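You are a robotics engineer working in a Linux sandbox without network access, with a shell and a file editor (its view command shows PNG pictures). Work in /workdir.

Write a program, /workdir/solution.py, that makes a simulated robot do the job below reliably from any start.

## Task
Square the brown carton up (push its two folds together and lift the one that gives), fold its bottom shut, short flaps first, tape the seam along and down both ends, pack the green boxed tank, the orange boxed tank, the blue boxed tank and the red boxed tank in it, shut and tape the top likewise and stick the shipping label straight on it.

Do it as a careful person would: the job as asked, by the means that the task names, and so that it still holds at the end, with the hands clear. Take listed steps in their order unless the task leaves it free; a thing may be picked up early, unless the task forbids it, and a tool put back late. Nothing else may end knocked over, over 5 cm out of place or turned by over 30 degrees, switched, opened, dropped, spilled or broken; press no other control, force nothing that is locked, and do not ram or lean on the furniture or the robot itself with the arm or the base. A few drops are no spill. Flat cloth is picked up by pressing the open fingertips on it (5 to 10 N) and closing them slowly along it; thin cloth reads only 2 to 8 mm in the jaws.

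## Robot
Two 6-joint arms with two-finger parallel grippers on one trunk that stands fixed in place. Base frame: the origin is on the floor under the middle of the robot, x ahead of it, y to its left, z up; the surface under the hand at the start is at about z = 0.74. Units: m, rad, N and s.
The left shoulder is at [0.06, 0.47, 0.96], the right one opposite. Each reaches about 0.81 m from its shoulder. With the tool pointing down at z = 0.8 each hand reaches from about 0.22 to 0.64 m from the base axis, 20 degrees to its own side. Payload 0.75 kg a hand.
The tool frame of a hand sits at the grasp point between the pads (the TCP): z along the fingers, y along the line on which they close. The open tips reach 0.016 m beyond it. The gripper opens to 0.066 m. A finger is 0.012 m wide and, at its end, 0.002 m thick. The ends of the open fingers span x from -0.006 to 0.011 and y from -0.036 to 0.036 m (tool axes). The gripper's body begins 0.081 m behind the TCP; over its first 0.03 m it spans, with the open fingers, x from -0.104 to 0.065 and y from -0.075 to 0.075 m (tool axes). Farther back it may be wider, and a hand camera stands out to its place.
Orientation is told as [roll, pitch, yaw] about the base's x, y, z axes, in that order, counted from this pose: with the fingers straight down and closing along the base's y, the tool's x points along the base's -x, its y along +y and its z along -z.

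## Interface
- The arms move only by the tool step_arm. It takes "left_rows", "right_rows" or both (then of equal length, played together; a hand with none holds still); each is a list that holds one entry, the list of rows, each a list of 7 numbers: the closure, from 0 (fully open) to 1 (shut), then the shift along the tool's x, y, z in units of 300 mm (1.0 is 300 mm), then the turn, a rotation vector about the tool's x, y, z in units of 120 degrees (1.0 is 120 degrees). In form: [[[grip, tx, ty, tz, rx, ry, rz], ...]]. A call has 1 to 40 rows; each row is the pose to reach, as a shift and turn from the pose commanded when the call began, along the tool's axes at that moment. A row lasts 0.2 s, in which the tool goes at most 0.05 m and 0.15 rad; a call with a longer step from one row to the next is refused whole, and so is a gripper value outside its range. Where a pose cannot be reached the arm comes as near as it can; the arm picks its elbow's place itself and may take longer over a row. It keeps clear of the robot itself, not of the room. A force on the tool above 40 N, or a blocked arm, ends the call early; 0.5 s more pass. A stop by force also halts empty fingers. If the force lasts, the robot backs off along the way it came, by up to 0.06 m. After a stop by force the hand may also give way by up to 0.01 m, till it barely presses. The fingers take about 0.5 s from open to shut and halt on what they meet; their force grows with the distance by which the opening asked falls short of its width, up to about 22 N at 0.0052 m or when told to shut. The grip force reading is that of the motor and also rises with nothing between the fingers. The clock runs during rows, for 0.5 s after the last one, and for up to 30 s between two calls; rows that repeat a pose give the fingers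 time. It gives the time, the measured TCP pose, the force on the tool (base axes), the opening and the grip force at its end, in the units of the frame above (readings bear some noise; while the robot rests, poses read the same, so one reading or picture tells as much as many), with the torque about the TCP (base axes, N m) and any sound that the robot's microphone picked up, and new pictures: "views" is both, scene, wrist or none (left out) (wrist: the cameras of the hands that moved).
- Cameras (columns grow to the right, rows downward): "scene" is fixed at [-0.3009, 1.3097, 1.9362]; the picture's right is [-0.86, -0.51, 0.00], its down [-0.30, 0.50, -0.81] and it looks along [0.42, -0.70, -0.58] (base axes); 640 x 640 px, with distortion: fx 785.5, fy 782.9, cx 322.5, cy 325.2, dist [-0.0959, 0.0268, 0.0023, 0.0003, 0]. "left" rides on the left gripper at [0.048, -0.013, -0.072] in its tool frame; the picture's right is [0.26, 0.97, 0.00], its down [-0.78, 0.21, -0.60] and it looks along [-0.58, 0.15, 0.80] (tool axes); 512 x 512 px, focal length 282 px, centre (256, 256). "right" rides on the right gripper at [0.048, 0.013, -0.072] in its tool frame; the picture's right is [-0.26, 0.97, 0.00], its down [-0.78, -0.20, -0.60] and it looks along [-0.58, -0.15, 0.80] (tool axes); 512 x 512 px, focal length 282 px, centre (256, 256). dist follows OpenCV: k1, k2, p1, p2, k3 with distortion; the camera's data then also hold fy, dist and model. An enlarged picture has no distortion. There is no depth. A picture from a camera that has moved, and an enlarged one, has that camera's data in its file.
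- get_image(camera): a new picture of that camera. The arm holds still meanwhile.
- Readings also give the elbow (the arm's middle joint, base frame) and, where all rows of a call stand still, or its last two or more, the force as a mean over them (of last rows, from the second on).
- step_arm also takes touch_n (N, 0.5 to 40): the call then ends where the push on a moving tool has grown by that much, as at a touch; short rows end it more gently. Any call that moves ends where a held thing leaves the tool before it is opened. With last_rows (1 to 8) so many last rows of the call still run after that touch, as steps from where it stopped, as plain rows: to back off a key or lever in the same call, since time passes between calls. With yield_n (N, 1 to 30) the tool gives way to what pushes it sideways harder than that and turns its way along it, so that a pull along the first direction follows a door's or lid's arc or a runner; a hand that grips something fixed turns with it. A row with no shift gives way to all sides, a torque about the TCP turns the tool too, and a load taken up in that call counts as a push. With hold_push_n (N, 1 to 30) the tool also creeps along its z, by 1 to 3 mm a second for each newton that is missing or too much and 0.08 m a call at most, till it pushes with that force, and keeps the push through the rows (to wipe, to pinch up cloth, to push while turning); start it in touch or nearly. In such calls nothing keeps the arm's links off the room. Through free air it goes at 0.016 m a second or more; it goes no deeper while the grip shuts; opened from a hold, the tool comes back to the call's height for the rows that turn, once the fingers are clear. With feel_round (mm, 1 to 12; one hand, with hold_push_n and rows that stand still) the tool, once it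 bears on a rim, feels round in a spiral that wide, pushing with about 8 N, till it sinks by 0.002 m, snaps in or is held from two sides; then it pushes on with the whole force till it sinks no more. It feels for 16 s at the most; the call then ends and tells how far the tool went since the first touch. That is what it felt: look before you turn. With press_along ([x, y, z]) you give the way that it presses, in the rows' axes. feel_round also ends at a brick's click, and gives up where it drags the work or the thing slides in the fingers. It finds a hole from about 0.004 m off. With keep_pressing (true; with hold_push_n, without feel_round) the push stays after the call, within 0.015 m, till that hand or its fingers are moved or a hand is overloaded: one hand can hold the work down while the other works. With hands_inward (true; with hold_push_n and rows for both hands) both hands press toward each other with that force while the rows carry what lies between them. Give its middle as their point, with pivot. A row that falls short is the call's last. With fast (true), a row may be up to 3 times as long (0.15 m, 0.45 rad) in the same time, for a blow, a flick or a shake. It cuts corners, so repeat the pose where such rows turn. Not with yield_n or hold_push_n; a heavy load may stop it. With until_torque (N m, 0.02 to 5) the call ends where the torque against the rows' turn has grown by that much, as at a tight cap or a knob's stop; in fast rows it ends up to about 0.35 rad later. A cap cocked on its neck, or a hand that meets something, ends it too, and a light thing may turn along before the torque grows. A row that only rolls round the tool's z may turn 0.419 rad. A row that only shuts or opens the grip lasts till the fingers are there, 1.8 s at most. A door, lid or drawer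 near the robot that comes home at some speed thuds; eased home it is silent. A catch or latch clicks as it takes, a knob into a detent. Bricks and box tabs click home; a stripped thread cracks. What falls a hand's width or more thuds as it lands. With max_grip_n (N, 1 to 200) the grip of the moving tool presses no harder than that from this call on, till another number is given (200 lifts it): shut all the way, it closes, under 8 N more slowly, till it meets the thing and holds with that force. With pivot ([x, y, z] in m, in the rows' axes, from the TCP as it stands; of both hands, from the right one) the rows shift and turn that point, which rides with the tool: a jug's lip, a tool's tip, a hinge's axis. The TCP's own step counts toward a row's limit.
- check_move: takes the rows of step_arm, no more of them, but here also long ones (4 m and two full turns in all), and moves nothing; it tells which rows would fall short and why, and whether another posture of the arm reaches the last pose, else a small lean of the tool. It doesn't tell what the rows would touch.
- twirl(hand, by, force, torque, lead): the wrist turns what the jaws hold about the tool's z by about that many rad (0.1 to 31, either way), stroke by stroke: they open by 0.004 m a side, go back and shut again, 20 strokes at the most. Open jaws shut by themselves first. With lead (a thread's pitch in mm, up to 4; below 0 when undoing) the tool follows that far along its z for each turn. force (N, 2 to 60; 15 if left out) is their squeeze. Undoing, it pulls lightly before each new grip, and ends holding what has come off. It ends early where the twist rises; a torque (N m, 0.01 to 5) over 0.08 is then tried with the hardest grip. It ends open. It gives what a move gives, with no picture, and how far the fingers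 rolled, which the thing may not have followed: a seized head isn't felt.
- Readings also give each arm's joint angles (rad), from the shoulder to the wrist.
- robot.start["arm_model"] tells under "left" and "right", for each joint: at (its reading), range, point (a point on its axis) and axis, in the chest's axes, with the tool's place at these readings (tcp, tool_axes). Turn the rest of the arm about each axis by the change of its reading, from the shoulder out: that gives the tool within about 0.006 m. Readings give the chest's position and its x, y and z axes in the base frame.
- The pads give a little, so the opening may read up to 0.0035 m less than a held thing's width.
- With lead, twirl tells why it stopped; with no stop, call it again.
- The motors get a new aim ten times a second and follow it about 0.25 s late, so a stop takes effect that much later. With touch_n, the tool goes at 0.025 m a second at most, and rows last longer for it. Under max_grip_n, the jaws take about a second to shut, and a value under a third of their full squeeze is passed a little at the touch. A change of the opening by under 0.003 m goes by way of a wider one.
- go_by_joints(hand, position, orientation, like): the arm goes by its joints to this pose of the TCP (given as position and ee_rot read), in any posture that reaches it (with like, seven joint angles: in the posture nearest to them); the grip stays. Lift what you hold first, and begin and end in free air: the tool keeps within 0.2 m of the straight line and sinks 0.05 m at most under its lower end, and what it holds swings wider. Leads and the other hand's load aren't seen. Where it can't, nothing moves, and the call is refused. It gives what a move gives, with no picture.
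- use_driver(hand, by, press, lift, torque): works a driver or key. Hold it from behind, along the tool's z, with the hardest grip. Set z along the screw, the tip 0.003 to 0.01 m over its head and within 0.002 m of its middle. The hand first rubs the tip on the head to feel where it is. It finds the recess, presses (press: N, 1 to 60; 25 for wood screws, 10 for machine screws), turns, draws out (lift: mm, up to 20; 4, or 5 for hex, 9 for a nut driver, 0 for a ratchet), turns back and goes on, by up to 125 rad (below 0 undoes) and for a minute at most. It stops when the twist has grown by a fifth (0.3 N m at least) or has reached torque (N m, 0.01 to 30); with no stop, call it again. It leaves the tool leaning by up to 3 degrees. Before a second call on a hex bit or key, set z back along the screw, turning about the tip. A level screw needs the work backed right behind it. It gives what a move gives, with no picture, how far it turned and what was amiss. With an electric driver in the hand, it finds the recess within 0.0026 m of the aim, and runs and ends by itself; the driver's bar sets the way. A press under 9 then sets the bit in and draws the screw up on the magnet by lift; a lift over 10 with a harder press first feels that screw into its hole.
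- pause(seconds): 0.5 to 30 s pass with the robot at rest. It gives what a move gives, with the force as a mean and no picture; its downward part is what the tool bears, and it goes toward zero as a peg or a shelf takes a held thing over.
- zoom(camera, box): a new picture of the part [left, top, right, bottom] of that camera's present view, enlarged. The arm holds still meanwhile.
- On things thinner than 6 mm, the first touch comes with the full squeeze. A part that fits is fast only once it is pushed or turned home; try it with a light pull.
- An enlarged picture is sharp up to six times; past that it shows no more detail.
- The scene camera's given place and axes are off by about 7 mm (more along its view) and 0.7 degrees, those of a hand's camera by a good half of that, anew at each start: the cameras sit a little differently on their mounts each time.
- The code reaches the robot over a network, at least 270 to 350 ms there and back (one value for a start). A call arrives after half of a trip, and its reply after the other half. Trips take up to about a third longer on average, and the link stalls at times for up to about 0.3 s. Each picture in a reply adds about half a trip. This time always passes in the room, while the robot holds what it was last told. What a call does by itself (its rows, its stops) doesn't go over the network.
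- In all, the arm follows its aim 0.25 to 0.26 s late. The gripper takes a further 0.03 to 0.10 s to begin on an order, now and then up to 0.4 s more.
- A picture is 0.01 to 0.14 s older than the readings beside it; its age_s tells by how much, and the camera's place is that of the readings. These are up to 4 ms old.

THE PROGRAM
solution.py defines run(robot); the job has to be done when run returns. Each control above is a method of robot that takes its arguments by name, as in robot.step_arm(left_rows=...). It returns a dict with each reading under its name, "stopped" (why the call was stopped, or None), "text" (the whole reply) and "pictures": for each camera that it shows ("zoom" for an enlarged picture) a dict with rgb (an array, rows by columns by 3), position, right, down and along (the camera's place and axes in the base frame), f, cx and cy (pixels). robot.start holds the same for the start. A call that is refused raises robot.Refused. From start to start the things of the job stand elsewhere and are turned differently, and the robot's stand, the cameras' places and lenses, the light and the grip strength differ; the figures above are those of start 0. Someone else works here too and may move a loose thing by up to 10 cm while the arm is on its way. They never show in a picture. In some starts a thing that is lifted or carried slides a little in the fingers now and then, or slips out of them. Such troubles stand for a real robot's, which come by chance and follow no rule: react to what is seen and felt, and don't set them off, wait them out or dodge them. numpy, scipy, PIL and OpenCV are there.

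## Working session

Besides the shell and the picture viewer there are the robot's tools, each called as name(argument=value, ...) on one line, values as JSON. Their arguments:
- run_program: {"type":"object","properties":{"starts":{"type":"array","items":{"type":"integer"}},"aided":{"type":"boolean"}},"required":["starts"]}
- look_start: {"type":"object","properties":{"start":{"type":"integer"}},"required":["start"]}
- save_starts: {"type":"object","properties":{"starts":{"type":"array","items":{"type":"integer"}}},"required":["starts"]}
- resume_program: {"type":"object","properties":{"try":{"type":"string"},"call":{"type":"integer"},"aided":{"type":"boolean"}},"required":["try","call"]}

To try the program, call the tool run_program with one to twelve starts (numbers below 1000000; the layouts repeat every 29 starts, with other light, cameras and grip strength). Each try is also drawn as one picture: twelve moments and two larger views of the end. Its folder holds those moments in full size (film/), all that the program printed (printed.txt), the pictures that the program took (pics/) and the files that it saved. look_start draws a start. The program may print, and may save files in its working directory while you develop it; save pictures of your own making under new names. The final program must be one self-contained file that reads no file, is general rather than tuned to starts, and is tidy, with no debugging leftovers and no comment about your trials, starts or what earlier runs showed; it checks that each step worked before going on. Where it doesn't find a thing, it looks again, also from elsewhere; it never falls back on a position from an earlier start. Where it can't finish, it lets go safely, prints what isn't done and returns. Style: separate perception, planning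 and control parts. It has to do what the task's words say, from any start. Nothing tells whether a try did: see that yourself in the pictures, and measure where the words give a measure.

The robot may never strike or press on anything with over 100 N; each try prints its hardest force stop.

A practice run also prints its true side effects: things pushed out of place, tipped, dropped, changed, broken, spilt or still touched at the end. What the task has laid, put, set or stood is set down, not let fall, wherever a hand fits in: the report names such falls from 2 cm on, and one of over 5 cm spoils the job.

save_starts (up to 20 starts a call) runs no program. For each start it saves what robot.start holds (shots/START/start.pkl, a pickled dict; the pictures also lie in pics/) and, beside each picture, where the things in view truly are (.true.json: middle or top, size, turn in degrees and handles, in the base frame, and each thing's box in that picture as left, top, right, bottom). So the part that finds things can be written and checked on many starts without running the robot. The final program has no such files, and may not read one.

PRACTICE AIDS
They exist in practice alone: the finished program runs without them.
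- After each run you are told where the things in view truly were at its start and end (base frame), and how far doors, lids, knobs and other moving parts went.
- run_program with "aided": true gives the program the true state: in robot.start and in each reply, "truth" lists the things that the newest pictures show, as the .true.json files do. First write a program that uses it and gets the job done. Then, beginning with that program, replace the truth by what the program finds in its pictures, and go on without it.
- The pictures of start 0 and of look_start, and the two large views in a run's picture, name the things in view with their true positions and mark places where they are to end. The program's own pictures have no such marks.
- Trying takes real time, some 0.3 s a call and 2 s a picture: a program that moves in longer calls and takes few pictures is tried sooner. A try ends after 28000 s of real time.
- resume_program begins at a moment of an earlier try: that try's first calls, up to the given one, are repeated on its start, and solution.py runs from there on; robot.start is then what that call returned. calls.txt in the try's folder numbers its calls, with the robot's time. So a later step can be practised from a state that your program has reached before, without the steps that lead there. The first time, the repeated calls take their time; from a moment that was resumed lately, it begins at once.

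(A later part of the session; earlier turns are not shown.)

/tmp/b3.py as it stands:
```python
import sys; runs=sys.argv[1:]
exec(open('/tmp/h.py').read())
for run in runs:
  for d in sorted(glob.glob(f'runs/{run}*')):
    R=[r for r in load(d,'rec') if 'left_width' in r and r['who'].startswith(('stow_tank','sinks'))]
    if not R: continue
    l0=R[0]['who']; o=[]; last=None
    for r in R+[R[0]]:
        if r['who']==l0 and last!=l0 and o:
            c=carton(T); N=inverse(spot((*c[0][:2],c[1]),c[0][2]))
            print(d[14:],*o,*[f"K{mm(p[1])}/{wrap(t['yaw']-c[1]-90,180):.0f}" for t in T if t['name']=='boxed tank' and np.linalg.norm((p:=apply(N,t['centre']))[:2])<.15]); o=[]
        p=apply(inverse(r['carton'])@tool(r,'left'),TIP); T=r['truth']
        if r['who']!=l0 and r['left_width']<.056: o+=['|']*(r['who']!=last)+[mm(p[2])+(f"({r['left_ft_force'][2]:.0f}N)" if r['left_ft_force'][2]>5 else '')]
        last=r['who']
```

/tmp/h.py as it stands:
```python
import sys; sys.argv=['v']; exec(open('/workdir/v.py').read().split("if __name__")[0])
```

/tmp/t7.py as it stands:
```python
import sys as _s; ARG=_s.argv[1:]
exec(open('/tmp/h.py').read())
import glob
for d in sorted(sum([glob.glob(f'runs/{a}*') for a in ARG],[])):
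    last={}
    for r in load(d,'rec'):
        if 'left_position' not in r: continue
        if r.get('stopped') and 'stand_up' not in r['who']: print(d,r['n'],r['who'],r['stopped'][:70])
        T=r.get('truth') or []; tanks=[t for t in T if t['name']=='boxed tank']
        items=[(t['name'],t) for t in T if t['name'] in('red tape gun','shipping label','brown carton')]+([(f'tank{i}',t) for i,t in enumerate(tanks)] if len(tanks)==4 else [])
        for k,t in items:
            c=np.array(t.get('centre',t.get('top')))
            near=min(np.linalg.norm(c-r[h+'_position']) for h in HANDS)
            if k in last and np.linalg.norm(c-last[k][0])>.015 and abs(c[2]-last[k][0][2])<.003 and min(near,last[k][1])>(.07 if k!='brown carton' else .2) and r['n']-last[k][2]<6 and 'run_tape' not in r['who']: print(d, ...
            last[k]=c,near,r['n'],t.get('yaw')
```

run_program(starts=[63,76,68,66,71,72,73,75,87], aided=true)

```text
start 63: the program ran to its end; ended at 1082 s after 506 calls; force stops 0; side effects: none; picture: runs/064_start63/film.png
truly, at the start (base frame, m): brown carton middle [0.362, 0.092, 0.742], turned -88.0 degrees; boxed tank middle [0.36, 0.294, 0.761], turned -15.0 degrees; brown carton inside top [0.317, 0.09, 0.823], turned -88.0 degrees; boxed tank middle [0.354, 0.436, 0.761], turned 13.0 degrees; boxed tank middle [0.508, 0.273, 0.761], turned -9.0 degrees; boxed tank middle [0.491, 0.422, 0.761], turned 113.0 degrees; shipping label middle [0.473, -0.457, 0.815], turned -103.0 degrees; brown carton front bottom flap middle [0.271, 0.088, 0.742], turned to 0.0 degrees (shut 90.0, open 0.0); brown carton back bottom flap middle [0.277, -0.071, 0.751], turned to 0.0 degrees (shut 90.0, open 0.0); brown carton left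 bottom flap middle [0.273, 0.134, 0.748], turned to 0.0 degrees (shut 90.0, open 0.0); brown carton back wall middle [0.369, -0.067, 0.751], turned to 178.0 degrees (shut 90.0, open 0.0); brown carton left wall middle [0.36, 0.137, 0.748], turned to 2.0 degrees (shut 90.0, open 0.0); brown carton front top flap middle [0.453, 0.096, 0.742], turned to 0.0 degrees (shut 90.0, open 0.0); brown carton back top flap middle [0.46, -0.064, 0.751], turned to 0.0 degrees (shut 90.0, open 0.0); brown carton left top flap middle [0.447, 0.141, 0.748], turned to 0.0 degrees (shut 90.0, open 0.0); leaflet middle [0.684, 0.26, 0.873], turned -90.0 degrees
truly, at the end (base frame, m): brown carton middle [0.343, -0.132, 0.792], turned 137.0 degrees; shipping label middle [0.387, -0.113, 0.845], turned 45.0 degrees; brown carton right top flap middle [0.335, -0.01, 0.839], turned to 89.9 degrees (shut 90.0, open 0.0); brown carton front top flap middle [0.371, -0.102, 0.843], turned to 90.2 degrees (shut 90.0, open 0.0); brown carton back top flap middle [0.422, -0.038, 0.843], turned to 90.1 degrees (shut 90.0, open 0.0); brown carton right wall middle [0.304, 0.017, 0.792], turned to 87.6 degrees (shut 90.0, open 0.0); brown carton left top flap middle [0.458, -0.13, 0.839], turned to 89.9 degrees (shut 90.0, open 0.0); brown carton back wall middle [0.45, -0.008, 0.792], turned to 92.4 degrees (shut 90.0, open 0.0); brown carton left wall middle [0.489, -0.157, 0.792], turned to 87.6 degrees (shut 90.0, open 0.0); red tape gun middle [0.51, -0.309, 0.769], turned -3.0 degrees; label feeder middle [0.498, -0.463, 0.777], turned -103.0 degrees
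truly, parts that move: brown carton front bottom flap turns from 90 (shut) to 0 (open) degrees: 0 at the start, -1.3 to 90.3 on the way, 90 at the end; brown carton back bottom flap turns from 90 (shut) to 0 (open) degrees: 0 at the start, 0 to 90.3 on the way, 90 at the end; brown carton left bottom flap turns from 90 (shut) to 0 (open) degrees: 0 at the start, -0.3 to 126.3 on the way, 89.7 at the end; brown carton back wall turns from 90 (shut) to 0 (open) degrees: 178 at the start, 45 to 178 on the way, 92.4 at the end; brown carton left wall turns from 90 (shut) to 0 (open) degrees: 2 at the start, 2 to 135 on the way, 87.6 at the end; brown carton front top flap turns from 90 (shut) to 0 (open) degrees: 0 at the start, -32.5 to 90.3 on the way, 90.2 at the end; brown carton back top flap turns from 90 (shut) to 0 (open) degrees: 0 at the start, -33.2 to 90.3 on the way, 90.1 at the end; brown carton left top flap turns from 90 (shut) to 0 (open) degrees: 0 at the start, 0 to 123.3 on the way, 89.9 at the end

start 76: the program ran to its end; ended at 1204 s after 562 calls; force stops 0; side effects: none; picture: runs/064_start76/film.png
truly, at the start (base frame, m): brown carton middle [0.413, -0.103, 0.742], turned -71.0 degrees; boxed tank middle [0.314, 0.117, 0.761], turned 139.0 degrees; brown carton inside top [0.371, -0.118, 0.823], turned -71.0 degrees; boxed tank middle [0.35, 0.261, 0.761], turned -52.0 degrees; boxed tank middle [0.487, 0.116, 0.761], turned 8.0 degrees; boxed tank middle [0.5, 0.228, 0.761], turned -97.0 degrees; shipping label middle [0.54, -0.617, 0.815], turned -82.0 degrees; brown carton back bottom flap middle [0.38, -0.285, 0.751], turned to 0.0 degrees (shut 90.0, open 0.0); brown carton front bottom flap middle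 [0.327, -0.134, 0.742], turned to 0.0 degrees (shut 90.0, open 0.0); brown carton left bottom flap middle [0.315, -0.09, 0.748], turned to 0.0 degrees (shut 90.0, open 0.0); brown carton back wall middle [0.466, -0.254, 0.751], turned to 178.0 degrees (shut 90.0, open 0.0); brown carton left wall middle [0.398, -0.061, 0.748], turned to 2.0 degrees (shut 90.0, open 0.0); brown carton left top flap middle [0.48, -0.032, 0.748], turned to 0.0 degrees (shut 90.0, open 0.0); brown carton back top flap middle [0.552, -0.224, 0.751], turned to 0.0 degrees (shut 90.0, open 0.0); brown carton front top flap middle [0.499, -0.073, 0.742], turned to 0.0 degrees (shut 90.0, open 0.0); red tape gun middle [0.453, -0.442, 0.769], turned -5.0 degrees
truly, at the end (base frame, m): brown carton middle [0.346, -0.134, 0.792], turned 137.0 degrees; shipping label middle [0.394, -0.114, 0.845], turned 47.0 degrees; brown carton right top flap middle [0.337, -0.014, 0.839], turned to 89.8 degrees (shut 90.0, open 0.0); brown carton front top flap middle [0.373, -0.104, 0.843], turned to 90.1 degrees (shut 90.0, open 0.0); brown carton back top flap middle [0.426, -0.041, 0.843], turned to 90.1 degrees (shut 90.0, open 0.0); brown carton left top flap middle [0.462, -0.132, 0.839], turned to 89.8 degrees (shut 90.0, open 0.0); brown carton right wall middle [0.307, 0.013, 0.792], turned to 88.5 degrees (shut 90.0, open 0.0); brown carton back wall middle [0.454, -0.012, 0.792], turned to 91.5 degrees (shut 90.0, open 0.0); brown carton left wall middle [0.493, -0.159, 0.792], turned to 88.5 degrees (shut 90.0, open 0.0); red tape gun middle [0.454, -0.448, 0.769], turned -12.0 degrees; leaflet middle [0.682, 0.09, 0.873], turned -89.0 degrees
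truly, parts that move: brown carton back bottom flap turns from 90 (shut) to 0 (open) degrees: 0 at the start, 0 to 90.3 on the way, 90 at the end; brown carton front bottom flap turns from 90 (shut) to 0 (open) degrees: 0 at the start, -1.8 to 90.3 on the way, 90 at the end; brown carton left bottom flap turns from 90 (shut) to 0 (open) degrees: 0 at the start, 0 to 126.8 on the way, 89.7 at the end; brown carton back wall turns from 90 (shut) to 0 (open) degrees: 178 at the start, 45 to 178 on the way, 91.5 at the end; brown carton left wall turns from 90 (shut) to 0 (open) degrees: 2 at the start, 2 to 135 on the way, 88.5 at the end; brown carton left top flap turns from 90 (shut) to 0 (open) degrees: 0 at the start, 0 to 123.7 on the way, 89.8 at the end; brown carton back top flap turns from 90 (shut) to 0 (open) degrees: 0 at the start, -33.7 to 90.3 on the way, 90.1 at the end; brown carton front top flap turns from 90 (shut) to 0 (open) degrees: 0 at the start, -35.5 to 90.3 on the way, 90.1 at the end

start 68: the program ran to its end; ended at 1177 s after 564 calls; force stops 0; side effects: none; picture: runs/064_start68/film.png
truly, at the start (base frame, m): brown carton middle [0.444, -0.12, 0.742], turned -80.0 degrees; boxed tank middle [0.363, 0.107, 0.761], turned 116.0 degrees; brown carton inside top [0.4, -0.128, 0.823], turned -80.0 degrees; boxed tank middle [0.339, 0.251, 0.761], turned 113.0 degrees; boxed tank middle [0.51, 0.085, 0.761], turned -20.0 degrees; boxed tank middle [0.501, 0.21, 0.761], turned -116.0 degrees; shipping label middle [0.66, -0.533, 0.815], turned -85.0 degrees; brown carton left bottom flap middle [0.35, -0.091, 0.748], turned to 0.0 degrees (shut 90.0, open 0.0); brown carton front bottom flap middle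 [0.354, -0.136, 0.742], turned to 0.0 degrees (shut 90.0, open 0.0); brown carton left wall middle [0.436, -0.075, 0.748], turned to 2.0 degrees (shut 90.0, open 0.0); brown carton back bottom flap middle [0.381, -0.293, 0.751], turned to 0.0 degrees (shut 90.0, open 0.0); brown carton back wall middle [0.471, -0.277, 0.751], turned to 178.0 degrees (shut 90.0, open 0.0); brown carton left top flap middle [0.522, -0.06, 0.748], turned to 0.0 degrees (shut 90.0, open 0.0); brown carton front top flap middle [0.534, -0.104, 0.742], turned to 0.0 degrees (shut 90.0, open 0.0); brown carton back top flap middle [0.561, -0.262, 0.751], turned to 0.0 degrees (shut 90.0, open 0.0); leaflet middle [0.684, 0.11, 0.873], turned -90.0 degrees
truly, at the end (base frame, m): brown carton middle [0.348, -0.132, 0.792], turned 137.0 degrees; shipping label middle [0.391, -0.107, 0.845], turned 48.0 degrees; brown carton right top flap middle [0.339, -0.01, 0.839], turned to 89.9 degrees (shut 90.0, open 0.0); brown carton front top flap middle [0.376, -0.102, 0.843], turned to 90.2 degrees (shut 90.0, open 0.0); brown carton back top flap middle [0.427, -0.037, 0.843], turned to 90.1 degrees (shut 90.0, open 0.0); brown carton left top flap middle [0.464, -0.129, 0.839], turned to 89.9 degrees (shut 90.0, open 0.0); brown carton right wall middle [0.308, 0.017, 0.792], turned to 87.6 degrees (shut 90.0, open 0.0); brown carton back wall middle [0.455, -0.007, 0.792], turned to 92.4 degrees (shut 90.0, open 0.0); brown carton left wall middle [0.495, -0.156, 0.792], turned to 87.6 degrees (shut 90.0, open 0.0); leaflet middle [0.684, 0.11, 0.873], turned -90.0 degrees; red tape gun middle [0.437, -0.494, 0.769], turned -15.0 degrees
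truly, parts that move: brown carton left bottom flap turns from 90 (shut) to 0 (open) degrees: 0 at the start, 0 to 126.8 on the way, 89.7 at the end; brown carton front bottom flap turns from 90 (shut) to 0 (open) degrees: 0 at the start, -1.3 to 90.3 on the way, 90 at the end; brown carton left wall turns from 90 (shut) to 0 (open) degrees: 2 at the start, 2 to 135 on the way, 87.6 at the end; brown carton back bottom flap turns from 90 (shut) to 0 (open) degrees: 0 at the start, 0 to 90.3 on the way, 90 at the end; brown carton back wall turns from 90 (shut) to 0 (open) degrees: 178 at the start, 45 to 178 on the way, 92.4 at the end; brown carton left top flap turns from 90 (shut) to 0 (open) degrees: 0 at the start, 0 to 124.4 on the way, 89.9 at the end; brown carton front top flap turns from 90 (shut) to 0 (open) degrees: 0 at the start, -33.5 to 90.3 on the way, 90.2 at the end; brown carton back top flap turns from 90 (shut) to 0 (open) degrees: 0 at the start, -33.7 to 90.3 on the way, 90.1 at the end

start 66: the program ran to its end; ended at 1089 s after 510 calls; force stops 0; side effects: none; picture: runs/064_start66/film.png
truly, at the start (base frame, m): brown carton middle [0.447, 0.009, 0.742], turned -87.0 degrees; boxed tank middle [0.431, 0.225, 0.761], turned 111.0 degrees; brown carton inside top [0.402, 0.007, 0.823], turned -87.0 degrees; boxed tank middle [0.407, 0.37, 0.761], turned 93.0 degrees; boxed tank middle [0.564, 0.234, 0.761], turned 20.0 degrees; boxed tank middle [0.511, 0.363, 0.761], turned -92.0 degrees; shipping label middle [0.677, -0.507, 0.815], turned -104.0 degrees; brown carton back bottom flap middle [0.364, -0.155, 0.751], turned to 0.0 degrees (shut 90.0, open 0.0); brown carton back wall middle [0.455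, -0.15, 0.751], turned to 178.0 degrees (shut 90.0, open 0.0); brown carton front bottom flap middle [0.355, 0.004, 0.742], turned to 0.0 degrees (shut 90.0, open 0.0); brown carton left bottom flap middle [0.357, 0.05, 0.748], turned to 0.0 degrees (shut 90.0, open 0.0); brown carton left wall middle [0.444, 0.054, 0.748], turned to 2.0 degrees (shut 90.0, open 0.0); brown carton back top flap middle [0.546, -0.145, 0.751], turned to 0.0 degrees (shut 90.0, open 0.0); brown carton front top flap middle [0.538, 0.014, 0.742], turned to 0.0 degrees (shut 90.0, open 0.0); brown carton left top flap middle [0.531, 0.059, 0.748], turned to 0.0 degrees (shut 90.0, open 0.0)
truly, at the end (base frame, m): brown carton middle [0.366, -0.13, 0.792], turned 137.0 degrees; shipping label middle [0.409, -0.112, 0.845], turned 47.0 degrees; brown carton right top flap middle [0.359, -0.011, 0.839], turned to 89.9 degrees (shut 90.0, open 0.0); brown carton front top flap middle [0.394, -0.1, 0.843], turned to 90.2 degrees (shut 90.0, open 0.0); brown carton back top flap middle [0.449, -0.04, 0.843], turned to 90.1 degrees (shut 90.0, open 0.0); brown carton right wall middle [0.329, 0.017, 0.792], turned to 89.5 degrees (shut 90.0, open 0.0); brown carton left top flap middle [0.484, -0.129, 0.839], turned to 89.9 degrees (shut 90.0, open 0.0); brown carton back wall middle [0.477, -0.01, 0.792], turned to 90.5 degrees (shut 90.0, open 0.0); brown carton left wall middle [0.514, -0.157, 0.792], turned to 89.5 degrees (shut 90.0, open 0.0)
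truly, parts that move: brown carton back bottom flap turns from 90 (shut) to 0 (open) degrees: 0 at the start, 0 to 90.3 on the way, 90 at the end; brown carton back wall turns from 90 (shut) to 0 (open) degrees: 178 at the start, 45 to 178 on the way, 90.5 at the end; brown carton front bottom flap turns from 90 (shut) to 0 (open) degrees: 0 at the start, -1.5 to 90.3 on the way, 90 at the end; brown carton left bottom flap turns from 90 (shut) to 0 (open) degrees: 0 at the start, -0.4 to 126.7 on the way, 89.7 at the end; brown carton left wall turns from 90 (shut) to 0 (open) degrees: 2 at the start, 2 to 135 on the way, 89.5 at the end; brown carton back top flap turns from 90 (shut) to 0 (open) degrees: 0 at the start, -33.1 to 90.3 on the way, 90.1 at the end; brown carton front top flap turns from 90 (shut) to 0 (open) degrees: 0 at the start, -32.8 to 90.3 on the way, 90.2 at the end; brown carton left top flap turns from 90 (shut) to 0 (open) degrees: 0 at the start, 0 to 124.1 on the way, 89.9 at the end

start 71: the program ran to its end; ended at 1097 s after 529 calls; force stops 0; side effects: none; picture: runs/064_start71/film.png
truly, at the start (base frame, m): brown carton middle [0.423, -0.003, 0.742], turned -87.0 degrees; boxed tank middle [0.368, 0.202, 0.761], turned 86.0 degrees; brown carton inside top [0.379, -0.005, 0.823], turned -87.0 degrees; boxed tank middle [0.348, 0.344, 0.761], turned 31.0 degrees; boxed tank middle [0.499, 0.198, 0.761], turned 163.0 degrees; boxed tank middle [0.463, 0.34, 0.761], turned -90.0 degrees; shipping label middle [0.466, -0.521, 0.815], turned -85.0 degrees; brown carton back bottom flap middle [0.34, -0.167, 0.751], turned to 0.0 degrees (shut 90.0, open 0.0); brown carton front bottom flap middle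 [0.332, -0.007, 0.742], turned to 0.0 degrees (shut 90.0, open 0.0); brown carton back wall middle [0.431, -0.163, 0.751], turned to 178.0 degrees (shut 90.0, open 0.0); brown carton left bottom flap middle [0.334, 0.038, 0.748], turned to 0.0 degrees (shut 90.0, open 0.0); brown carton left wall middle [0.421, 0.042, 0.748], turned to 2.0 degrees (shut 90.0, open 0.0); brown carton back top flap middle [0.523, -0.158, 0.751], turned to 0.0 degrees (shut 90.0, open 0.0); brown carton front top flap middle [0.515, 0.002, 0.742], turned to 0.0 degrees (shut 90.0, open 0.0); brown carton left top flap middle [0.509, 0.047, 0.748], turned to 0.0 degrees (shut 90.0, open 0.0); red tape gun middle [0.482, -0.347, 0.769], turned -3.0 degrees
truly, at the end (base frame, m): brown carton middle [0.343, -0.132, 0.792], turned 136.0 degrees; shipping label middle [0.39, -0.114, 0.845], turned 46.0 degrees; brown carton right top flap middle [0.336, -0.01, 0.839], turned to 89.9 degrees (shut 90.0, open 0.0); brown carton front top flap middle [0.371, -0.102, 0.843], turned to 90.2 degrees (shut 90.0, open 0.0); brown carton back top flap middle [0.424, -0.039, 0.843], turned to 90.1 degrees (shut 90.0, open 0.0); brown carton right wall middle [0.306, 0.017, 0.792], turned to 87.9 degrees (shut 90.0, open 0.0); brown carton left top flap middle [0.459, -0.131, 0.839], turned to 89.9 degrees (shut 90.0, open 0.0); brown carton back wall middle [0.452, -0.009, 0.792], turned to 92.1 degrees (shut 90.0, open 0.0); brown carton left wall middle [0.489, -0.158, 0.792], turned to 87.9 degrees (shut 90.0, open 0.0); red tape gun middle [0.483, -0.347, 0.769], turned -4.0 degrees
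truly, parts that move: brown carton back bottom flap turns from 90 (shut) to 0 (open) degrees: 0 at the start, -0.1 to 90.3 on the way, 90 at the end; brown carton front bottom flap turns from 90 (shut) to 0 (open) degrees: 0 at the start, -1.4 to 90.3 on the way, 90 at the end; brown carton back wall turns from 90 (shut) to 0 (open) degrees: 178 at the start, 45 to 178 on the way, 92.1 at the end; brown carton left bottom flap turns from 90 (shut) to 0 (open) degrees: 0 at the start, 0 to 125.8 on the way, 89.7 at the end; brown carton left wall turns from 90 (shut) to 0 (open) degrees: 2 at the start, 2 to 135 on the way, 87.9 at the end; brown carton back top flap turns from 90 (shut) to 0 (open) degrees: 0 at the start, -32 to 90.3 on the way, 90.1 at the end; brown carton front top flap turns from 90 (shut) to 0 (open) degrees: 0 at the start, -34.1 to 90.3 on the way, 90.2 at the end; brown carton left top flap turns from 90 (shut) to 0 (open) degrees: 0 at the start, -0.3 to 125.2 on the way, 89.9 at the end

start 72: the program ran to its end; ended at 1130 s after 510 calls; force stops 0; side effects: none; picture: runs/064_start72/film.png
truly, at the start (base frame, m): brown carton middle [0.359, 0.076, 0.742], turned -89.0 degrees; boxed tank middle [0.346, 0.295, 0.761], turned 71.0 degrees; brown carton inside top [0.314, 0.075, 0.823], turned -89.0 degrees; boxed tank middle [0.351, 0.457, 0.761], turned 101.0 degrees; boxed tank middle [0.47, 0.277, 0.761], turned 11.0 degrees; boxed tank middle [0.518, 0.433, 0.761], turned -92.0 degrees; shipping label middle [0.613, -0.47, 0.815], turned -94.0 degrees; brown carton back wall middle [0.361, -0.084, 0.751], turned to 178.0 degrees (shut 90.0, open 0.0); brown carton back bottom flap middle [0.27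, -0.085, 0.751], turned to 0.0 degrees (shut 90.0, open 0.0); brown carton back top flap middle [0.452, -0.083, 0.751], turned to 0.0 degrees (shut 90.0, open 0.0); brown carton front bottom flap middle [0.268, 0.075, 0.742], turned to 0.0 degrees (shut 90.0, open 0.0); brown carton left wall middle [0.359, 0.121, 0.748], turned to 2.0 degrees (shut 90.0, open 0.0); brown carton front top flap middle [0.45, 0.077, 0.742], turned to 0.0 degrees (shut 90.0, open 0.0); brown carton left bottom flap middle [0.271, 0.12, 0.748], turned to 0.0 degrees (shut 90.0, open 0.0); brown carton left top flap middle [0.446, 0.122, 0.748], turned to 0.0 degrees (shut 90.0, open 0.0); red tape gun middle [0.467, -0.315, 0.769], turned 1.0 degrees
truly, at the end (base frame, m): brown carton middle [0.35, -0.128, 0.792], turned 138.0 degrees; shipping label middle [0.397, -0.108, 0.845], turned 47.0 degrees; brown carton right top flap middle [0.34, -0.006, 0.839], turned to 89.9 degrees (shut 90.0, open 0.0); brown carton back top flap middle [0.428, -0.032, 0.843], turned to 90.1 degrees (shut 90.0, open 0.0); brown carton front top flap middle [0.377, -0.097, 0.843], turned to 90.1 degrees (shut 90.0, open 0.0); brown carton left top flap middle [0.465, -0.124, 0.839], turned to 89.9 degrees (shut 90.0, open 0.0); brown carton right wall middle [0.309, 0.02, 0.792], turned to 87.6 degrees (shut 90.0, open 0.0); brown carton back wall middle [0.455, -0.002, 0.792], turned to 92.4 degrees (shut 90.0, open 0.0); brown carton left wall middle [0.497, -0.15, 0.792], turned to 87.6 degrees (shut 90.0, open 0.0); red tape gun middle [0.47, -0.32, 0.769], turned -6.0 degrees
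truly, parts that move: brown carton back wall turns from 90 (shut) to 0 (open) degrees: 178 at the start, 45 to 178 on the way, 92.4 at the end; brown carton back bottom flap turns from 90 (shut) to 0 (open) degrees: 0 at the start, -0.7 to 90.3 on the way, 90 at the end; brown carton back top flap turns from 90 (shut) to 0 (open) degrees: 0 at the start, -34.5 to 90.3 on the way, 90.1 at the end; brown carton front bottom flap turns from 90 (shut) to 0 (open) degrees: 0 at the start, -1.5 to 90.3 on the way, 90 at the end; brown carton left wall turns from 90 (shut) to 0 (open) degrees: 2 at the start, 2 to 135 on the way, 87.6 at the end; brown carton front top flap turns from 90 (shut) to 0 (open) degrees: 0 at the start, -33.4 to 90.3 on the way, 90.1 at the end; brown carton left bottom flap turns from 90 (shut) to 0 (open) degrees: 0 at the start, 0 to 125.8 on the way, 89.7 at the end; brown carton left top flap turns from 90 (shut) to 0 (open) degrees: 0 at the start, 0 to 126.1 on the way, 89.9 at the end

start 73: the program ran to its end; ended at 1091 s after 512 calls; force stops 0; side effects: none; picture: runs/064_start73/film.png
truly, at the start (base frame, m): brown carton middle [0.465, -0.042, 0.742], turned -91.0 degrees; boxed tank middle [0.406, 0.229, 0.761], turned 169.0 degrees; brown carton inside top [0.421, -0.041, 0.823], turned -91.0 degrees; boxed tank middle [0.364, 0.344, 0.761], turned 10.0 degrees; boxed tank middle [0.547, 0.175, 0.761], turned -3.0 degrees; boxed tank middle [0.512, 0.34, 0.761], turned -6.0 degrees; shipping label middle [0.605, -0.55, 0.815], turned -90.0 degrees; brown carton back bottom flap middle [0.372, -0.2, 0.751], turned to 0.0 degrees (shut 90.0, open 0.0); brown carton front bottom flap middle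 [0.374, -0.04, 0.742], turned to 0.0 degrees (shut 90.0, open 0.0); brown carton right bottom flap middle [0.376, -0.245, 0.745], turned to -0.0 degrees (shut 90.0, open 0.0); brown carton left bottom flap middle [0.379, 0.005, 0.748], turned to 0.0 degrees (shut 90.0, open 0.0); brown carton back wall middle [0.464, -0.201, 0.751], turned to 178.0 degrees (shut 90.0, open 0.0); brown carton right wall middle [0.463, -0.247, 0.745], turned to 2.0 degrees (shut 90.0, open 0.0); brown carton left wall middle [0.466, 0.004, 0.748], turned to 2.0 degrees (shut 90.0, open 0.0); brown carton back top flap middle [0.555, -0.203, 0.751], turned to 0.0 degrees (shut 90.0, open 0.0); brown carton front top flap middle [0.557, -0.043, 0.742], turned to 0.0 degrees (shut 90.0, open 0.0)
truly, at the end (base frame, m): brown carton middle [0.351, -0.129, 0.792], turned 137.0 degrees; shipping label middle [0.398, -0.112, 0.845], turned 47.0 degrees; brown carton right top flap middle [0.343, -0.009, 0.839], turned to 89.9 degrees (shut 90.0, open 0.0); brown carton front top flap middle [0.378, -0.099, 0.843], turned to 90.2 degrees (shut 90.0, open 0.0); brown carton back top flap middle [0.433, -0.037, 0.843], turned to 90.1 degrees (shut 90.0, open 0.0); brown carton left top flap middle [0.469, -0.126, 0.839], turned to 89.9 degrees (shut 90.0, open 0.0); brown carton right wall middle [0.313, 0.018, 0.792], turned to 89.5 degrees (shut 90.0, open 0.0); brown carton back wall middle [0.461, -0.007, 0.792], turned to 90.5 degrees (shut 90.0, open 0.0); brown carton left wall middle [0.499, -0.154, 0.792], turned to 89.5 degrees (shut 90.0, open 0.0); red tape gun middle [0.512, -0.413, 0.769], turned -6.0 degrees
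truly, parts that move: brown carton back bottom flap turns from 90 (shut) to 0 (open) degrees: 0 at the start, -0.1 to 90.3 on the way, 90 at the end; brown carton front bottom flap turns from 90 (shut) to 0 (open) degrees: 0 at the start, -1.5 to 90.3 on the way, 90 at the end; brown carton right bottom flap turns from 90 (shut) to 0 (open) degrees: -0 at the start, -0 to 127.6 on the way, 89.7 at the end; brown carton left bottom flap turns from 90 (shut) to 0 (open) degrees: 0 at the start, -0.5 to 127.4 on the way, 89.7 at the end; brown carton back wall turns from 90 (shut) to 0 (open) degrees: 178 at the start, 45 to 178 on the way, 90.5 at the end; brown carton right wall turns from 90 (shut) to 0 (open) degrees: 2 at the start, 2 to 135 on the way, 89.5 at the end; brown carton left wall turns from 90 (shut) to 0 (open) degrees: 2 at the start, 2 to 135 on the way, 89.5 at the end; brown carton back top flap turns from 90 (shut) to 0 (open) degrees: 0 at the start, -33.2 to 90.3 on the way, 90.1 at the end

start 75: the program ran to its end; ended at 1064 s after 516 calls; force stops 0; side effects: none; picture: runs/064_start75/film.png
truly, at the start (base frame, m): brown carton middle [0.388, 0.067, 0.742], turned -97.0 degrees; boxed tank middle [0.338, 0.277, 0.761], turned -7.0 degrees; brown carton inside top [0.344, 0.073, 0.823], turned -97.0 degrees; boxed tank middle [0.332, 0.389, 0.761], turned 172.0 degrees; boxed tank middle [0.479, 0.264, 0.761], turned -25.0 degrees; boxed tank middle [0.476, 0.402, 0.761], turned 106.0 degrees; shipping label middle [0.599, -0.458, 0.815], turned -85.0 degrees; brown carton back wall middle [0.369, -0.092, 0.751], turned to 178.0 degrees (shut 90.0, open 0.0); brown carton back bottom flap middle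 [0.278, -0.08, 0.751], turned to 0.0 degrees (shut 90.0, open 0.0); brown carton back top flap middle [0.459, -0.103, 0.751], turned to 0.0 degrees (shut 90.0, open 0.0); brown carton front bottom flap middle [0.298, 0.079, 0.742], turned to 0.0 degrees (shut 90.0, open 0.0); brown carton left wall middle [0.394, 0.112, 0.748], turned to 2.0 degrees (shut 90.0, open 0.0); brown carton left bottom flap middle [0.307, 0.123, 0.748], turned to 0.0 degrees (shut 90.0, open 0.0); brown carton front top flap middle [0.479, 0.056, 0.742], turned to 0.0 degrees (shut 90.0, open 0.0); leaflet middle [0.688, 0.26, 0.873], turned -90.0 degrees; brown carton left top flap middle [0.481, 0.101, 0.748], turned to 0.0 degrees (shut 90.0, open 0.0)
truly, at the end (base frame, m): brown carton middle [0.345, -0.127, 0.792], turned 137.0 degrees; shipping label middle [0.391, -0.105, 0.845], turned 47.0 degrees; brown carton right top flap middle [0.338, -0.005, 0.839], turned to 89.8 degrees (shut 90.0, open 0.0); brown carton front top flap middle [0.373, -0.097, 0.843], turned to 90.1 degrees (shut 90.0, open 0.0); brown carton back top flap middle [0.426, -0.034, 0.843], turned to 90.1 degrees (shut 90.0, open 0.0); brown carton left top flap middle [0.462, -0.125, 0.839], turned to 89.8 degrees (shut 90.0, open 0.0); brown carton right wall middle [0.308, 0.022, 0.792], turned to 88.2 degrees (shut 90.0, open 0.0); brown carton back wall middle [0.454, -0.004, 0.792], turned to 91.8 degrees (shut 90.0, open 0.0); brown carton left wall middle [0.492, -0.152, 0.792], turned to 88.2 degrees (shut 90.0, open 0.0); red tape gun middle [0.558, -0.3, 0.769], turned 0.0 degrees
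truly, parts that move: brown carton back wall turns from 90 (shut) to 0 (open) degrees: 178 at the start, 45 to 178 on the way, 91.8 at the end; brown carton back bottom flap turns from 90 (shut) to 0 (open) degrees: 0 at the start, 0 to 90.3 on the way, 90 at the end; brown carton back top flap turns from 90 (shut) to 0 (open) degrees: 0 at the start, -34.5 to 90.3 on the way, 90.1 at the end; brown carton front bottom flap turns from 90 (shut) to 0 (open) degrees: 0 at the start, -1.4 to 90.3 on the way, 90 at the end; brown carton left wall turns from 90 (shut) to 0 (open) degrees: 2 at the start, 2 to 135 on the way, 88.2 at the end; brown carton left bottom flap turns from 90 (shut) to 0 (open) degrees: 0 at the start, 0 to 126.8 on the way, 89.7 at the end; brown carton front top flap turns from 90 (shut) to 0 (open) degrees: 0 at the start, -33.9 to 90.3 on the way, 90.1 at the end; brown carton left top flap turns from 90 (shut) to 0 (open) degrees: 0 at the start, 0 to 125.7 on the way, 89.8 at the end

start 87: the program ran to its end; ended at 898 s after 434 calls; force stops 0; side effects: none; picture: runs/064_start87/film.png
truly, at the start (base frame, m): brown carton middle [0.44, 0.07, 0.742], turned -90.0 degrees; boxed tank middle [0.35, 0.275, 0.761], turned 3.0 degrees; brown carton inside top [0.395, 0.07, 0.823], turned -90.0 degrees; boxed tank middle [0.32, 0.394, 0.761], turned 75.0 degrees; boxed tank middle [0.482, 0.33, 0.761], turned 173.0 degrees; boxed tank middle [0.459, 0.461, 0.761], turned 29.0 degrees; shipping label middle [0.555, -0.45, 0.815], turned -90.0 degrees; brown carton back bottom flap middle [0.349, -0.09, 0.751], turned to 0.0 degrees (shut 90.0, open 0.0); brown carton back wall middle [0.44, -0.09, 0.751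], turned to 178.0 degrees (shut 90.0, open 0.0); brown carton front bottom flap middle [0.349, 0.07, 0.742], turned to 0.0 degrees (shut 90.0, open 0.0); brown carton left bottom flap middle [0.353, 0.115, 0.748], turned to 0.0 degrees (shut 90.0, open 0.0); brown carton back top flap middle [0.531, -0.09, 0.751], turned to 0.0 degrees (shut 90.0, open 0.0); brown carton left wall middle [0.44, 0.115, 0.748], turned to 2.0 degrees (shut 90.0, open 0.0); brown carton front top flap middle [0.531, 0.07, 0.742], turned to 0.0 degrees (shut 90.0, open 0.0); brown carton left top flap middle [0.527, 0.115, 0.748], turned to 0.0 degrees (shut 90.0, open 0.0); red tape gun middle [0.459, -0.316, 0.769], turned 2.0 degrees
truly, at the end (base frame, m): brown carton middle [0.434, -0.105, 0.792], turned -176.0 degrees; boxed tank middle [0.472, -0.032, 0.768], turned -80.0 degrees; boxed tank middle [0.383, -0.032, 0.768], turned -89.0 degrees; boxed tank middle [0.424, -0.012, 0.808], turned 93.0 degrees; boxed tank middle [0.426, 0.413, 0.761], turned 32.0 degrees; shipping label middle [0.555, -0.45, 0.815], turned -90.0 degrees; brown carton front top flap middle [0.434, -0.117, 0.882], turned to -16.7 degrees (shut 90.0, open 0.0); brown carton right top flap middle [0.298, -0.032, 0.88], turned to -1.5 degrees (shut 90.0, open 0.0); brown carton right wall middle [0.299, -0.032, 0.792], turned to 88.3 degrees (shut 90.0, open 0.0); spray mask middle [0.375, 0.62, 0.754], turned -89.0 degrees; spray mask middle [0.445, 0.62, 0.754], turned -88.0 degrees; brown carton right bottom flap middle [0.34, -0.028, 0.746], turned to 89.7 degrees (shut 90.0, open 0.0); red tape gun middle [0.468, -0.327, 0.769], turned 1.0 degrees; brown carton back top flap middle [0.417, 0.07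, 0.882], turned to -16.6 degrees (shut 90.0, open 0.0); spray mask middle [0.515, 0.62, 0.754], turned -92.0 degrees; brown carton left top flap middle [0.552, -0.015, 0.88], turned to 0.0 degrees (shut 90.0, open 0.0)
truly, parts that move: brown carton back bottom flap turns from 90 (shut) to 0 (open) degrees: 0 at the start, 0 to 90.3 on the way, 89.9 at the end; brown carton back wall turns from 90 (shut) to 0 (open) degrees: 178 at the start, 45 to 178 on the way, 91.7 at the end; brown carton front bottom flap turns from 90 (shut) to 0 (open) degrees: 0 at the start, -1.3 to 90.3 on the way, 89.9 at the end; brown carton left bottom flap turns from 90 (shut) to 0 (open) degrees: 0 at the start, 0 to 126.8 on the way, 89.7 at the end; brown carton back top flap turns from 90 (shut) to 0 (open) degrees: 0 at the start, -33.4 to 4.8 on the way, -16.6 at the end; brown carton left wall turns from 90 (shut) to 0 (open) degrees: 2 at the start, 2 to 135 on the way, 88.3 at the end; brown carton front top flap turns from 90 (shut) to 0 (open) degrees: 0 at the start, -33.7 to 3.3 on the way, -16.7 at the end; brown carton left top flap turns from 90 (shut) to 0 (open) degrees: 0 at the start, 0 to 0 on the way, 0 at the end
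Setback: the tank doesn't go into the carton.
Setback: a hand has lost what it held.
Setback: the tank doesn't go into the carton.
Setback: the tank doesn't go into the carton.
```

```bash
cd /workdir; ./v.py log 064 | cut -c1-200 | tail -60; python3 /tmp/t7.py 064 | grep -v ' go:' | cut -c1-200; python3 /tmp/b3.py 064 | cut -c1-200
```

```text
63 | S0@0 | S1@37 edge 255 | S2@92 | S3@145 | S4@204 | S5@234 | S6@340 | S7@389 | S8@455 | S9@506
66 | S0@0 | S1@37 edge 335 | S2@92 | S3@145 | S4@208 | S5@238 | S6@339 | S7@388 | S8@453 | S9@510
68 | S0@0 | S1@37 edge 250 | S2@142 | S3@195 | S4@257 | S5@287 | S6@394 | S7@443 | S8@513 | S9@564
71 | S0@0 | S1@37 edge 250 | S2@115 | S3@168 | S4@230 | S5@260 | S6@363 | S7@412 | S8@477 | S9@529
72 | S0@0 | S1@37 edge 250 | S2@100 | S3@153 | S4@215 | S5@245 | S6@348 | S7@397 | S8@460 | S9@510
73 | S0@0 | S1@37 edge 295 | S2@102 | S3@155 | S4@217 | S5@247 | S6@349 | S7@398 | S8@464 | S9@512
75 | S0@0 | S1@37 edge 255 | S2@89 | S3@142 | S4@206 | S5@236 | S6@348 | S7@397 | S8@464 | S9@516
76 | S0@0 | S1@37 edge 255 | S2@149 | S3@202 | S4@274 | S5@304 | S6@398 | S7@447 | S8@511 | S9@562
87 | S0@0 | S1@37 edge 245 | S2@89 | S3@142 | S4@204 | S5@234 | SETBACK 355 the tank doesn't go into the carton pack_tank:610 stow_tank:591 | SETBACK 375 a hand has lost what it held pack_tank:609 tak
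runs/064_start63 293 sinks:585 tank0 436,-22,767 -> 490,-23,768 -86.0 -87.0
runs/064_start63 316 sinks:585 tank1 366,-26,767 -> 311,-28,768 -94.0 -89.0
runs/064_start66 294 sinks:585 tank0 446,-13,767 -> 503,-13,768 92.0 94.0
runs/064_start66 315 sinks:585 tank1 376,-17,767 -> 320,-20,768 87.0 90.0
runs/064_start68 368 sinks:585 tank1 371,-20,767 -> 315,-22,768 90.0 93.0
runs/064_start71 317 sinks:585 tank0 436,-15,767 -> 495,-15,768 -85.0 -87.0
runs/064_start71 340 sinks:585 tank1 367,-21,767 -> 312,-22,768 -92.0 -88.0
runs/064_start72 325 sinks:585 tank1 368,-18,767 -> 312,-20,768 89.0 91.0
runs/064_start73 305 sinks:585 tank0 442,-10,767 -> 498,-11,768 95.0 93.0
runs/064_start75 296 sinks:585 tank0 435,-12,767 -> 490,-8,768 -87.0 -85.0
runs/064_start75 325 grip_tank:515 tank3 476,402,761 -> 420,422,761 107.0 106.0
runs/064_start76 353 sinks:585 tank0 423,-24,767 -> 482,-26,768 93.0 92.0
runs/064_start76 373 sinks:585 tank1 355,-23,767 -> 298,-23,768 -93.0 -91.0
runs/064_start87 290 sinks:585 tank0 444,-17,767 -> 499,-18,768 -86.0 -87.0
runs/064_start87 291 sinks:585 tank0 499,-18,768 -> 474,-18,768 -86.0 -86.0
runs/064_start87 371 grip_tank:523 tank3 455,459,761 -> 437,409,761 30.0 29.0
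63 | 37 | 37 8 -8 | -20 K-34/0
63 | 35 | 34 6 -9 -5 -14 | -22 K-87/1 K37/-2
63 | 35 | 35 7 -9 -13 -8 | -9(7N) K-99/3 K90/-6 K-36/-0
63 | 36 | 34 6 -9 | -21 K-100/2 K95/-2 K-44/2 K26/-1
66 | 36 | 35 7 -8 | -20 K-33/2
66 | 34 | 34 6 -10 -6 -14 | -22 K-91/-1 K37/-3
66 | 35 | 34 6 -9 -12 -8 | -9(6N) K-97/3 K94/-4 K-36/-0
66 | 34 | 33 6 -9 | -19 K-98/2 K96/-2 K-42/1 K26/-2
68 | 35 | 33 6 -8 | -21 K-34/0
68 | 34 | 34 5 -9 -5 -15 | -22 K-91/2 K36/-1
68 | 36 | 36 9 -9 -11 -7 | -9(8N) K-97/5 K93/-3 K-36/-0
68 | 34 | 34 7 -10 | -19 K-99/3 K95/-1 K-43/2 K25/-1
71 | 36 | 34 6 -9 | -22 K-32/-0
71 | 33 | 34 5 -10 -6 -15 | -20 K-90/2 K38/-1
71 | 36 | 35 5 -9 -11 -9 | -10(6N) K-96/2 K92/-5 K-34/-1
71 | 34 | 34 6 -9 | -20 K-98/2 K99/2 K-43/2 K27/-0
72 | 36 | 34 7 -9 | -20 K-34/1
72 | 35 | 35 5 -10 -5 -16 | -17 K-90/2 K36/-2
72 | 35 | 35 6 -9 -11 -8 | -10(8N) K-97/3 K91/-5 K-32/-0
72 | 34 | 34 6 -9 | -16(8N) K-98/4 K98/2 K-40/1 K28/-1
73 | 34 | 34 5 -10 | -21 K-35/0
73 | 35 | 35 6 -8 -5 -14 | -20 K-91/2 K36/-1
73 | 46 | 46 17 1 -3 2 | -7(9N) K-98/3 K89/-0 K-37/1
73 | 36 | 35 5 -8 | -18 K-98/3 K98/-0 K-41/4 K27/-0
75 | 35 | 35 5 -10 | -20 K-32/2
75 | 63 | 62 33 18 21 13 | -13(6N) K-87/-0 K38/-1
75 | 44 | 44 16 0 -4 2 | -2(12N) K-87/-1 K94/-1 K-33/-3
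75 | 34 | 33 5 -10 | -18 K-95/-0 K99/2 K-41/-0 K28/-1
76 | 35 | 34 7 -7 | -22 K-32/1
76 | 34 | 33 5 -9 -5 -15 | -21 K-91/2 K36/-2
76 | 36 | 35 8 -8 -11 -7 | -8(8N) K-97/4 K93/-4 K-34/1
76 | 35 | 35 6 -10 | -17(5N) K-98/3 K95/-2 K-43/3 K26/-0
87 | 35 | 35 4 -12 | -19 K-34/1
87 | 34 | 34 6 -9 -6 -15 | -22 K-51/1 K50/0
87 | 44 | 44 23 20(13N) 38 38 21 20(13N) 37 45 22 20(12N) 38 39 19 18(12N) 39 38 22(6N) 20(13N) 39 39 21 19(16N) 39 39 21 20(16N) 39 44 20 18(11N) 24 K-45/5 K43/-3 K2/-1
87 | 58(16N) K-45/6 K42/-3 K0/-1 K26/0
87 | 55(14N) K-45/6 K42/-3 K0/-1 K25/0
87 | 57(14N) K-46/6 K42/-3 K0/-1 K25/0
```

```bash
cd /workdir; grep -n "def " src/7_job.py; grep -n "def \|^class " src/5_plans.py src/6_control.py
```

```text
16:    def __init__(self, robot):
25:    def work_spot(self):
28:    def note(self, name, frame, extents=None):
32:    def note_carton(self, frame, parts):
36:    def note_standing_carton(self, frame, form=None):
42:    def blocks(self, *without):
45:    def travel(self, tools, **options):
49:    def park(self, *hands):
52:    def look(self, hands, target, dip, distance, aside=0, azimuth=None, spin=0):
64:    def find(self, name, model, hands, dip, distance, middle=np.zeros(3), **options):
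77:    def find_lying_carton(self, angle):
82:    def find_carton(self, hands=HANDS):
88:    def check_carton(self):
95:    def seam_is_taped(self):
102:    def survey(self):
135:def let_go(bench):
156:def recovering(bench):
165:def slide_flat_carton(bench, angle, end):
177:def bring_flat_carton(bench, angle):
189:def folds_held(rig, frame):
194:def push_folds(bench, frame, force):
212:def lift_fold(bench, frame, force):
228:def check_hold(rig, to_left):
235:def stand_up(bench, frame, angle):
263:def shift_carton(bench, seen, place):
270:    def go(share, push, speed=0.08, **where):
286:def bring_carton(bench, place):
296:def square_up(bench):
313:def crease_short_flaps(bench):
326:def fold_long_flaps(bench):
359:def take_gun(bench):
385:def put_gun_back(bench):
398:def seen_grip(bench, top, grip):
411:def run_tape(bench, carton):
418:    def tools(steps):
422:    def lead(*steps):
425:    def roll(way, force, steps, run_out=()):
450:def tape_seam(bench):
463:def shut_flaps(bench):
470:def turn_over(bench):
475:    def holds(frame, rise, tilt, roll=0, out=0.0):
496:def flare_long_flaps(bench, seen):
509:def grip_tank(bench, paint, tumbled):
530:def take_tank(bench, paint, tumbled=False):
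547:def set_tank_down(bench, place):
558:def clear_work_area(bench):
564:    def further(paint):
579:def stow_tank(bench, berth):
584:    def sinks(y, height):
605:def pack_tank(bench, paint, berth):
619:def pack(bench):
627:def shut_top(bench):
632:def take_label(bench, place):
653:def aim_label(bench, top, swing):
667:def lay_label(bench, top, aim, swing):
674:    def over(y, z):
690:def stick_label(bench):
708:def run(robot):
src/5_plans.py:16:def spot(place, height):
src/5_plans.py:21:def work_spot(edge, gun):
src/5_plans.py:26:def best_of(plan, *choices):
src/5_plans.py:31:def paths(steps):
src/5_plans.py:36:def inward(to_left, force):
src/5_plans.py:40:def within_reach(hand, tool, point=TIP, way=None):
src/5_plans.py:52:def on_flat(frame, ys, zs, right_dip=80):
src/5_plans.py:58:def dragging_flat(frame, zs, far):
src/5_plans.py:66:def between_tips(frame, left, right):
src/5_plans.py:72:def lifting_fold(frame, heights, angle, slack=0.0):
src/5_plans.py:79:def diagonal(angle):
src/5_plans.py:85:def cradles(frame, middle, angle, slope, dips, gaps, backs=(0, 0)):
src/5_plans.py:99:def lying_cradles(frame, angle, backs=(0, 0)):
src/5_plans.py:105:def rocked_cradles(frame, angle, dip, gaps):
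src/5_plans.py:110:def rolled_cradles(middle, angle, roll, back=0.0):
src/5_plans.py:117:def squaring_room():
src/5_plans.py:127:def roomy_place(frame, edge, blocks):
src/5_plans.py:133:    def lack(points):
src/5_plans.py:142:def in_the_way(tank, flat):
src/5_plans.py:148:def on_wall(frame, hold, out=0.0, rise=0.0):
src/5_plans.py:156:def plan_shift(start, end, blocks, flaps):
src/5_plans.py:158:    def one(hand, *hold):
src/5_plans.py:163:    def both(azimuth):
src/5_plans.py:170:def on_short_flaps(rim, angle, lift=0.0):
src/5_plans.py:182:def faces_away(rim):
src/5_plans.py:186:def over_seam(rim, x, z, dip=78):
src/5_plans.py:191:def by_long_flap(hand, rim, x, z, dip):
src/5_plans.py:198:def on_long_edge(hand, rim, angle, lift=0.0):
src/5_plans.py:204:def onto_long_edge(hand, rim, angle):
src/5_plans.py:211:def on_long_face(rim, angle, lift=0.0):
src/5_plans.py:217:def holding_down(top, x, y, z, dip=60, azimuth=-90):
src/5_plans.py:222:def gun_grip(dip):
src/5_plans.py:226:def gun_rotation(azimuth, handle):
src/5_plans.py:232:def gun_on(top, y, z, handle):
src/5_plans.py:238:def gun_raising(lying, swivel, aside):
src/5_plans.py:253:def plan_gun_grasp(lying, blocks, dips=(59, 56, 52)):
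src/5_plans.py:255:    def plan(dip, cant, skew, swivel, aside):
src/5_plans.py:266:def tank_grip(lean=30, cant=0):
src/5_plans.py:271:def plan_tank_grasp(tank, blocks):
src/5_plans.py:273:    def plan(half, lean, cant):
src/5_plans.py:281:def plan_set_down(start, corner, blocks):
src/5_plans.py:298:def inside_long_flaps(carton, xs, z):
src/5_plans.py:304:def in_carton(carton, grip, y, height):
src/5_plans.py:312:def pinch(label, x, z, pitch, swing):
src/5_plans.py:317:def drooping(label):
src/5_plans.py:322:def label_place(top):
src/5_plans.py:326:def plan_pinch(label, place, blocks):
src/5_plans.py:328:    def merit(swing, pitch):
src/6_control.py:18:class Trouble(Exception):
src/6_control.py:22:def joint_torques(frames, point, force, last=5):
src/6_control.py:30:class Arm:
src/6_control.py:33:    def __init__(self, hand, reply):
src/6_control.py:49:    def read(self, reply):
src/6_control.py:53:    def recalibrate(self, zero, mount):
src/6_control.py:56:    def carry(self, name, grip=np.eye(4)):
src/6_control.py:64:    def q(self):
src/6_control.py:68:    def tool(self):
src/6_control.py:72:    def goal(self):
src/6_control.py:76:    def tip(self):
src/6_control.py:80:    def has_lost_load(self):
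src/6_control.py:83:    def spheres(self, qs, laden=True):
src/6_control.py:86:    def lead(self, q, push):
src/6_control.py:95:    def command_for(self, q, side, push):
src/6_control.py:98:    def pressing(self, directions):
src/6_control.py:112:    def rows_for(self, tools, push):
src/6_control.py:124:    def encode(self, commands):
src/6_control.py:129:    def arrive(self, aim, side, command):
src/6_control.py:133:    def cut_short(self, why):
src/6_control.py:139:class Rig:
src/6_control.py:142:    def __init__(self, robot):
src/6_control.py:146:    def __getitem__(self, hand):
src/6_control.py:149:    def take(self, reply):
src/6_control.py:154:    def wait(self, seconds):
src/6_control.py:157:    def beside(self, hand, laden=True):
src/6_control.py:163:    def picture(self, hand):
src/6_control.py:166:    def set_jaws(self, **openings):
src/6_control.py:170:    def jump(self, hand, tool, like=None):
src/6_control.py:182:    def sync(self, *hands):
src/6_control.py:188:    def travel(self, hand, tool, blocks, **options):
src/6_control.py:203:    def move(self, paths, speed=0.2, spin=0.65, opening=None, push=None, rest=0, **options):
src/6_control.py:219:    def split(self, rows):
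src/6_control.py:234:    def play(self, rows, options):
src/6_control.py:257:    def push(self, forces, rest=2):
src/6_control.py:260:    def shift(self, offsets, **options):
src/6_control.py:263:    def squeeze(self, force, rows, rise=0.0):
src/6_control.py:276:    def stroke(self, hand, tools, directions, force, run_out=()):
src/6_control.py:284:        def go(path):
src/6_control.py:301:    def settle(self, *hands, within=0.0015, tries=3):
src/6_control.py:314:def sample_paths(paths, speed, spin):
```

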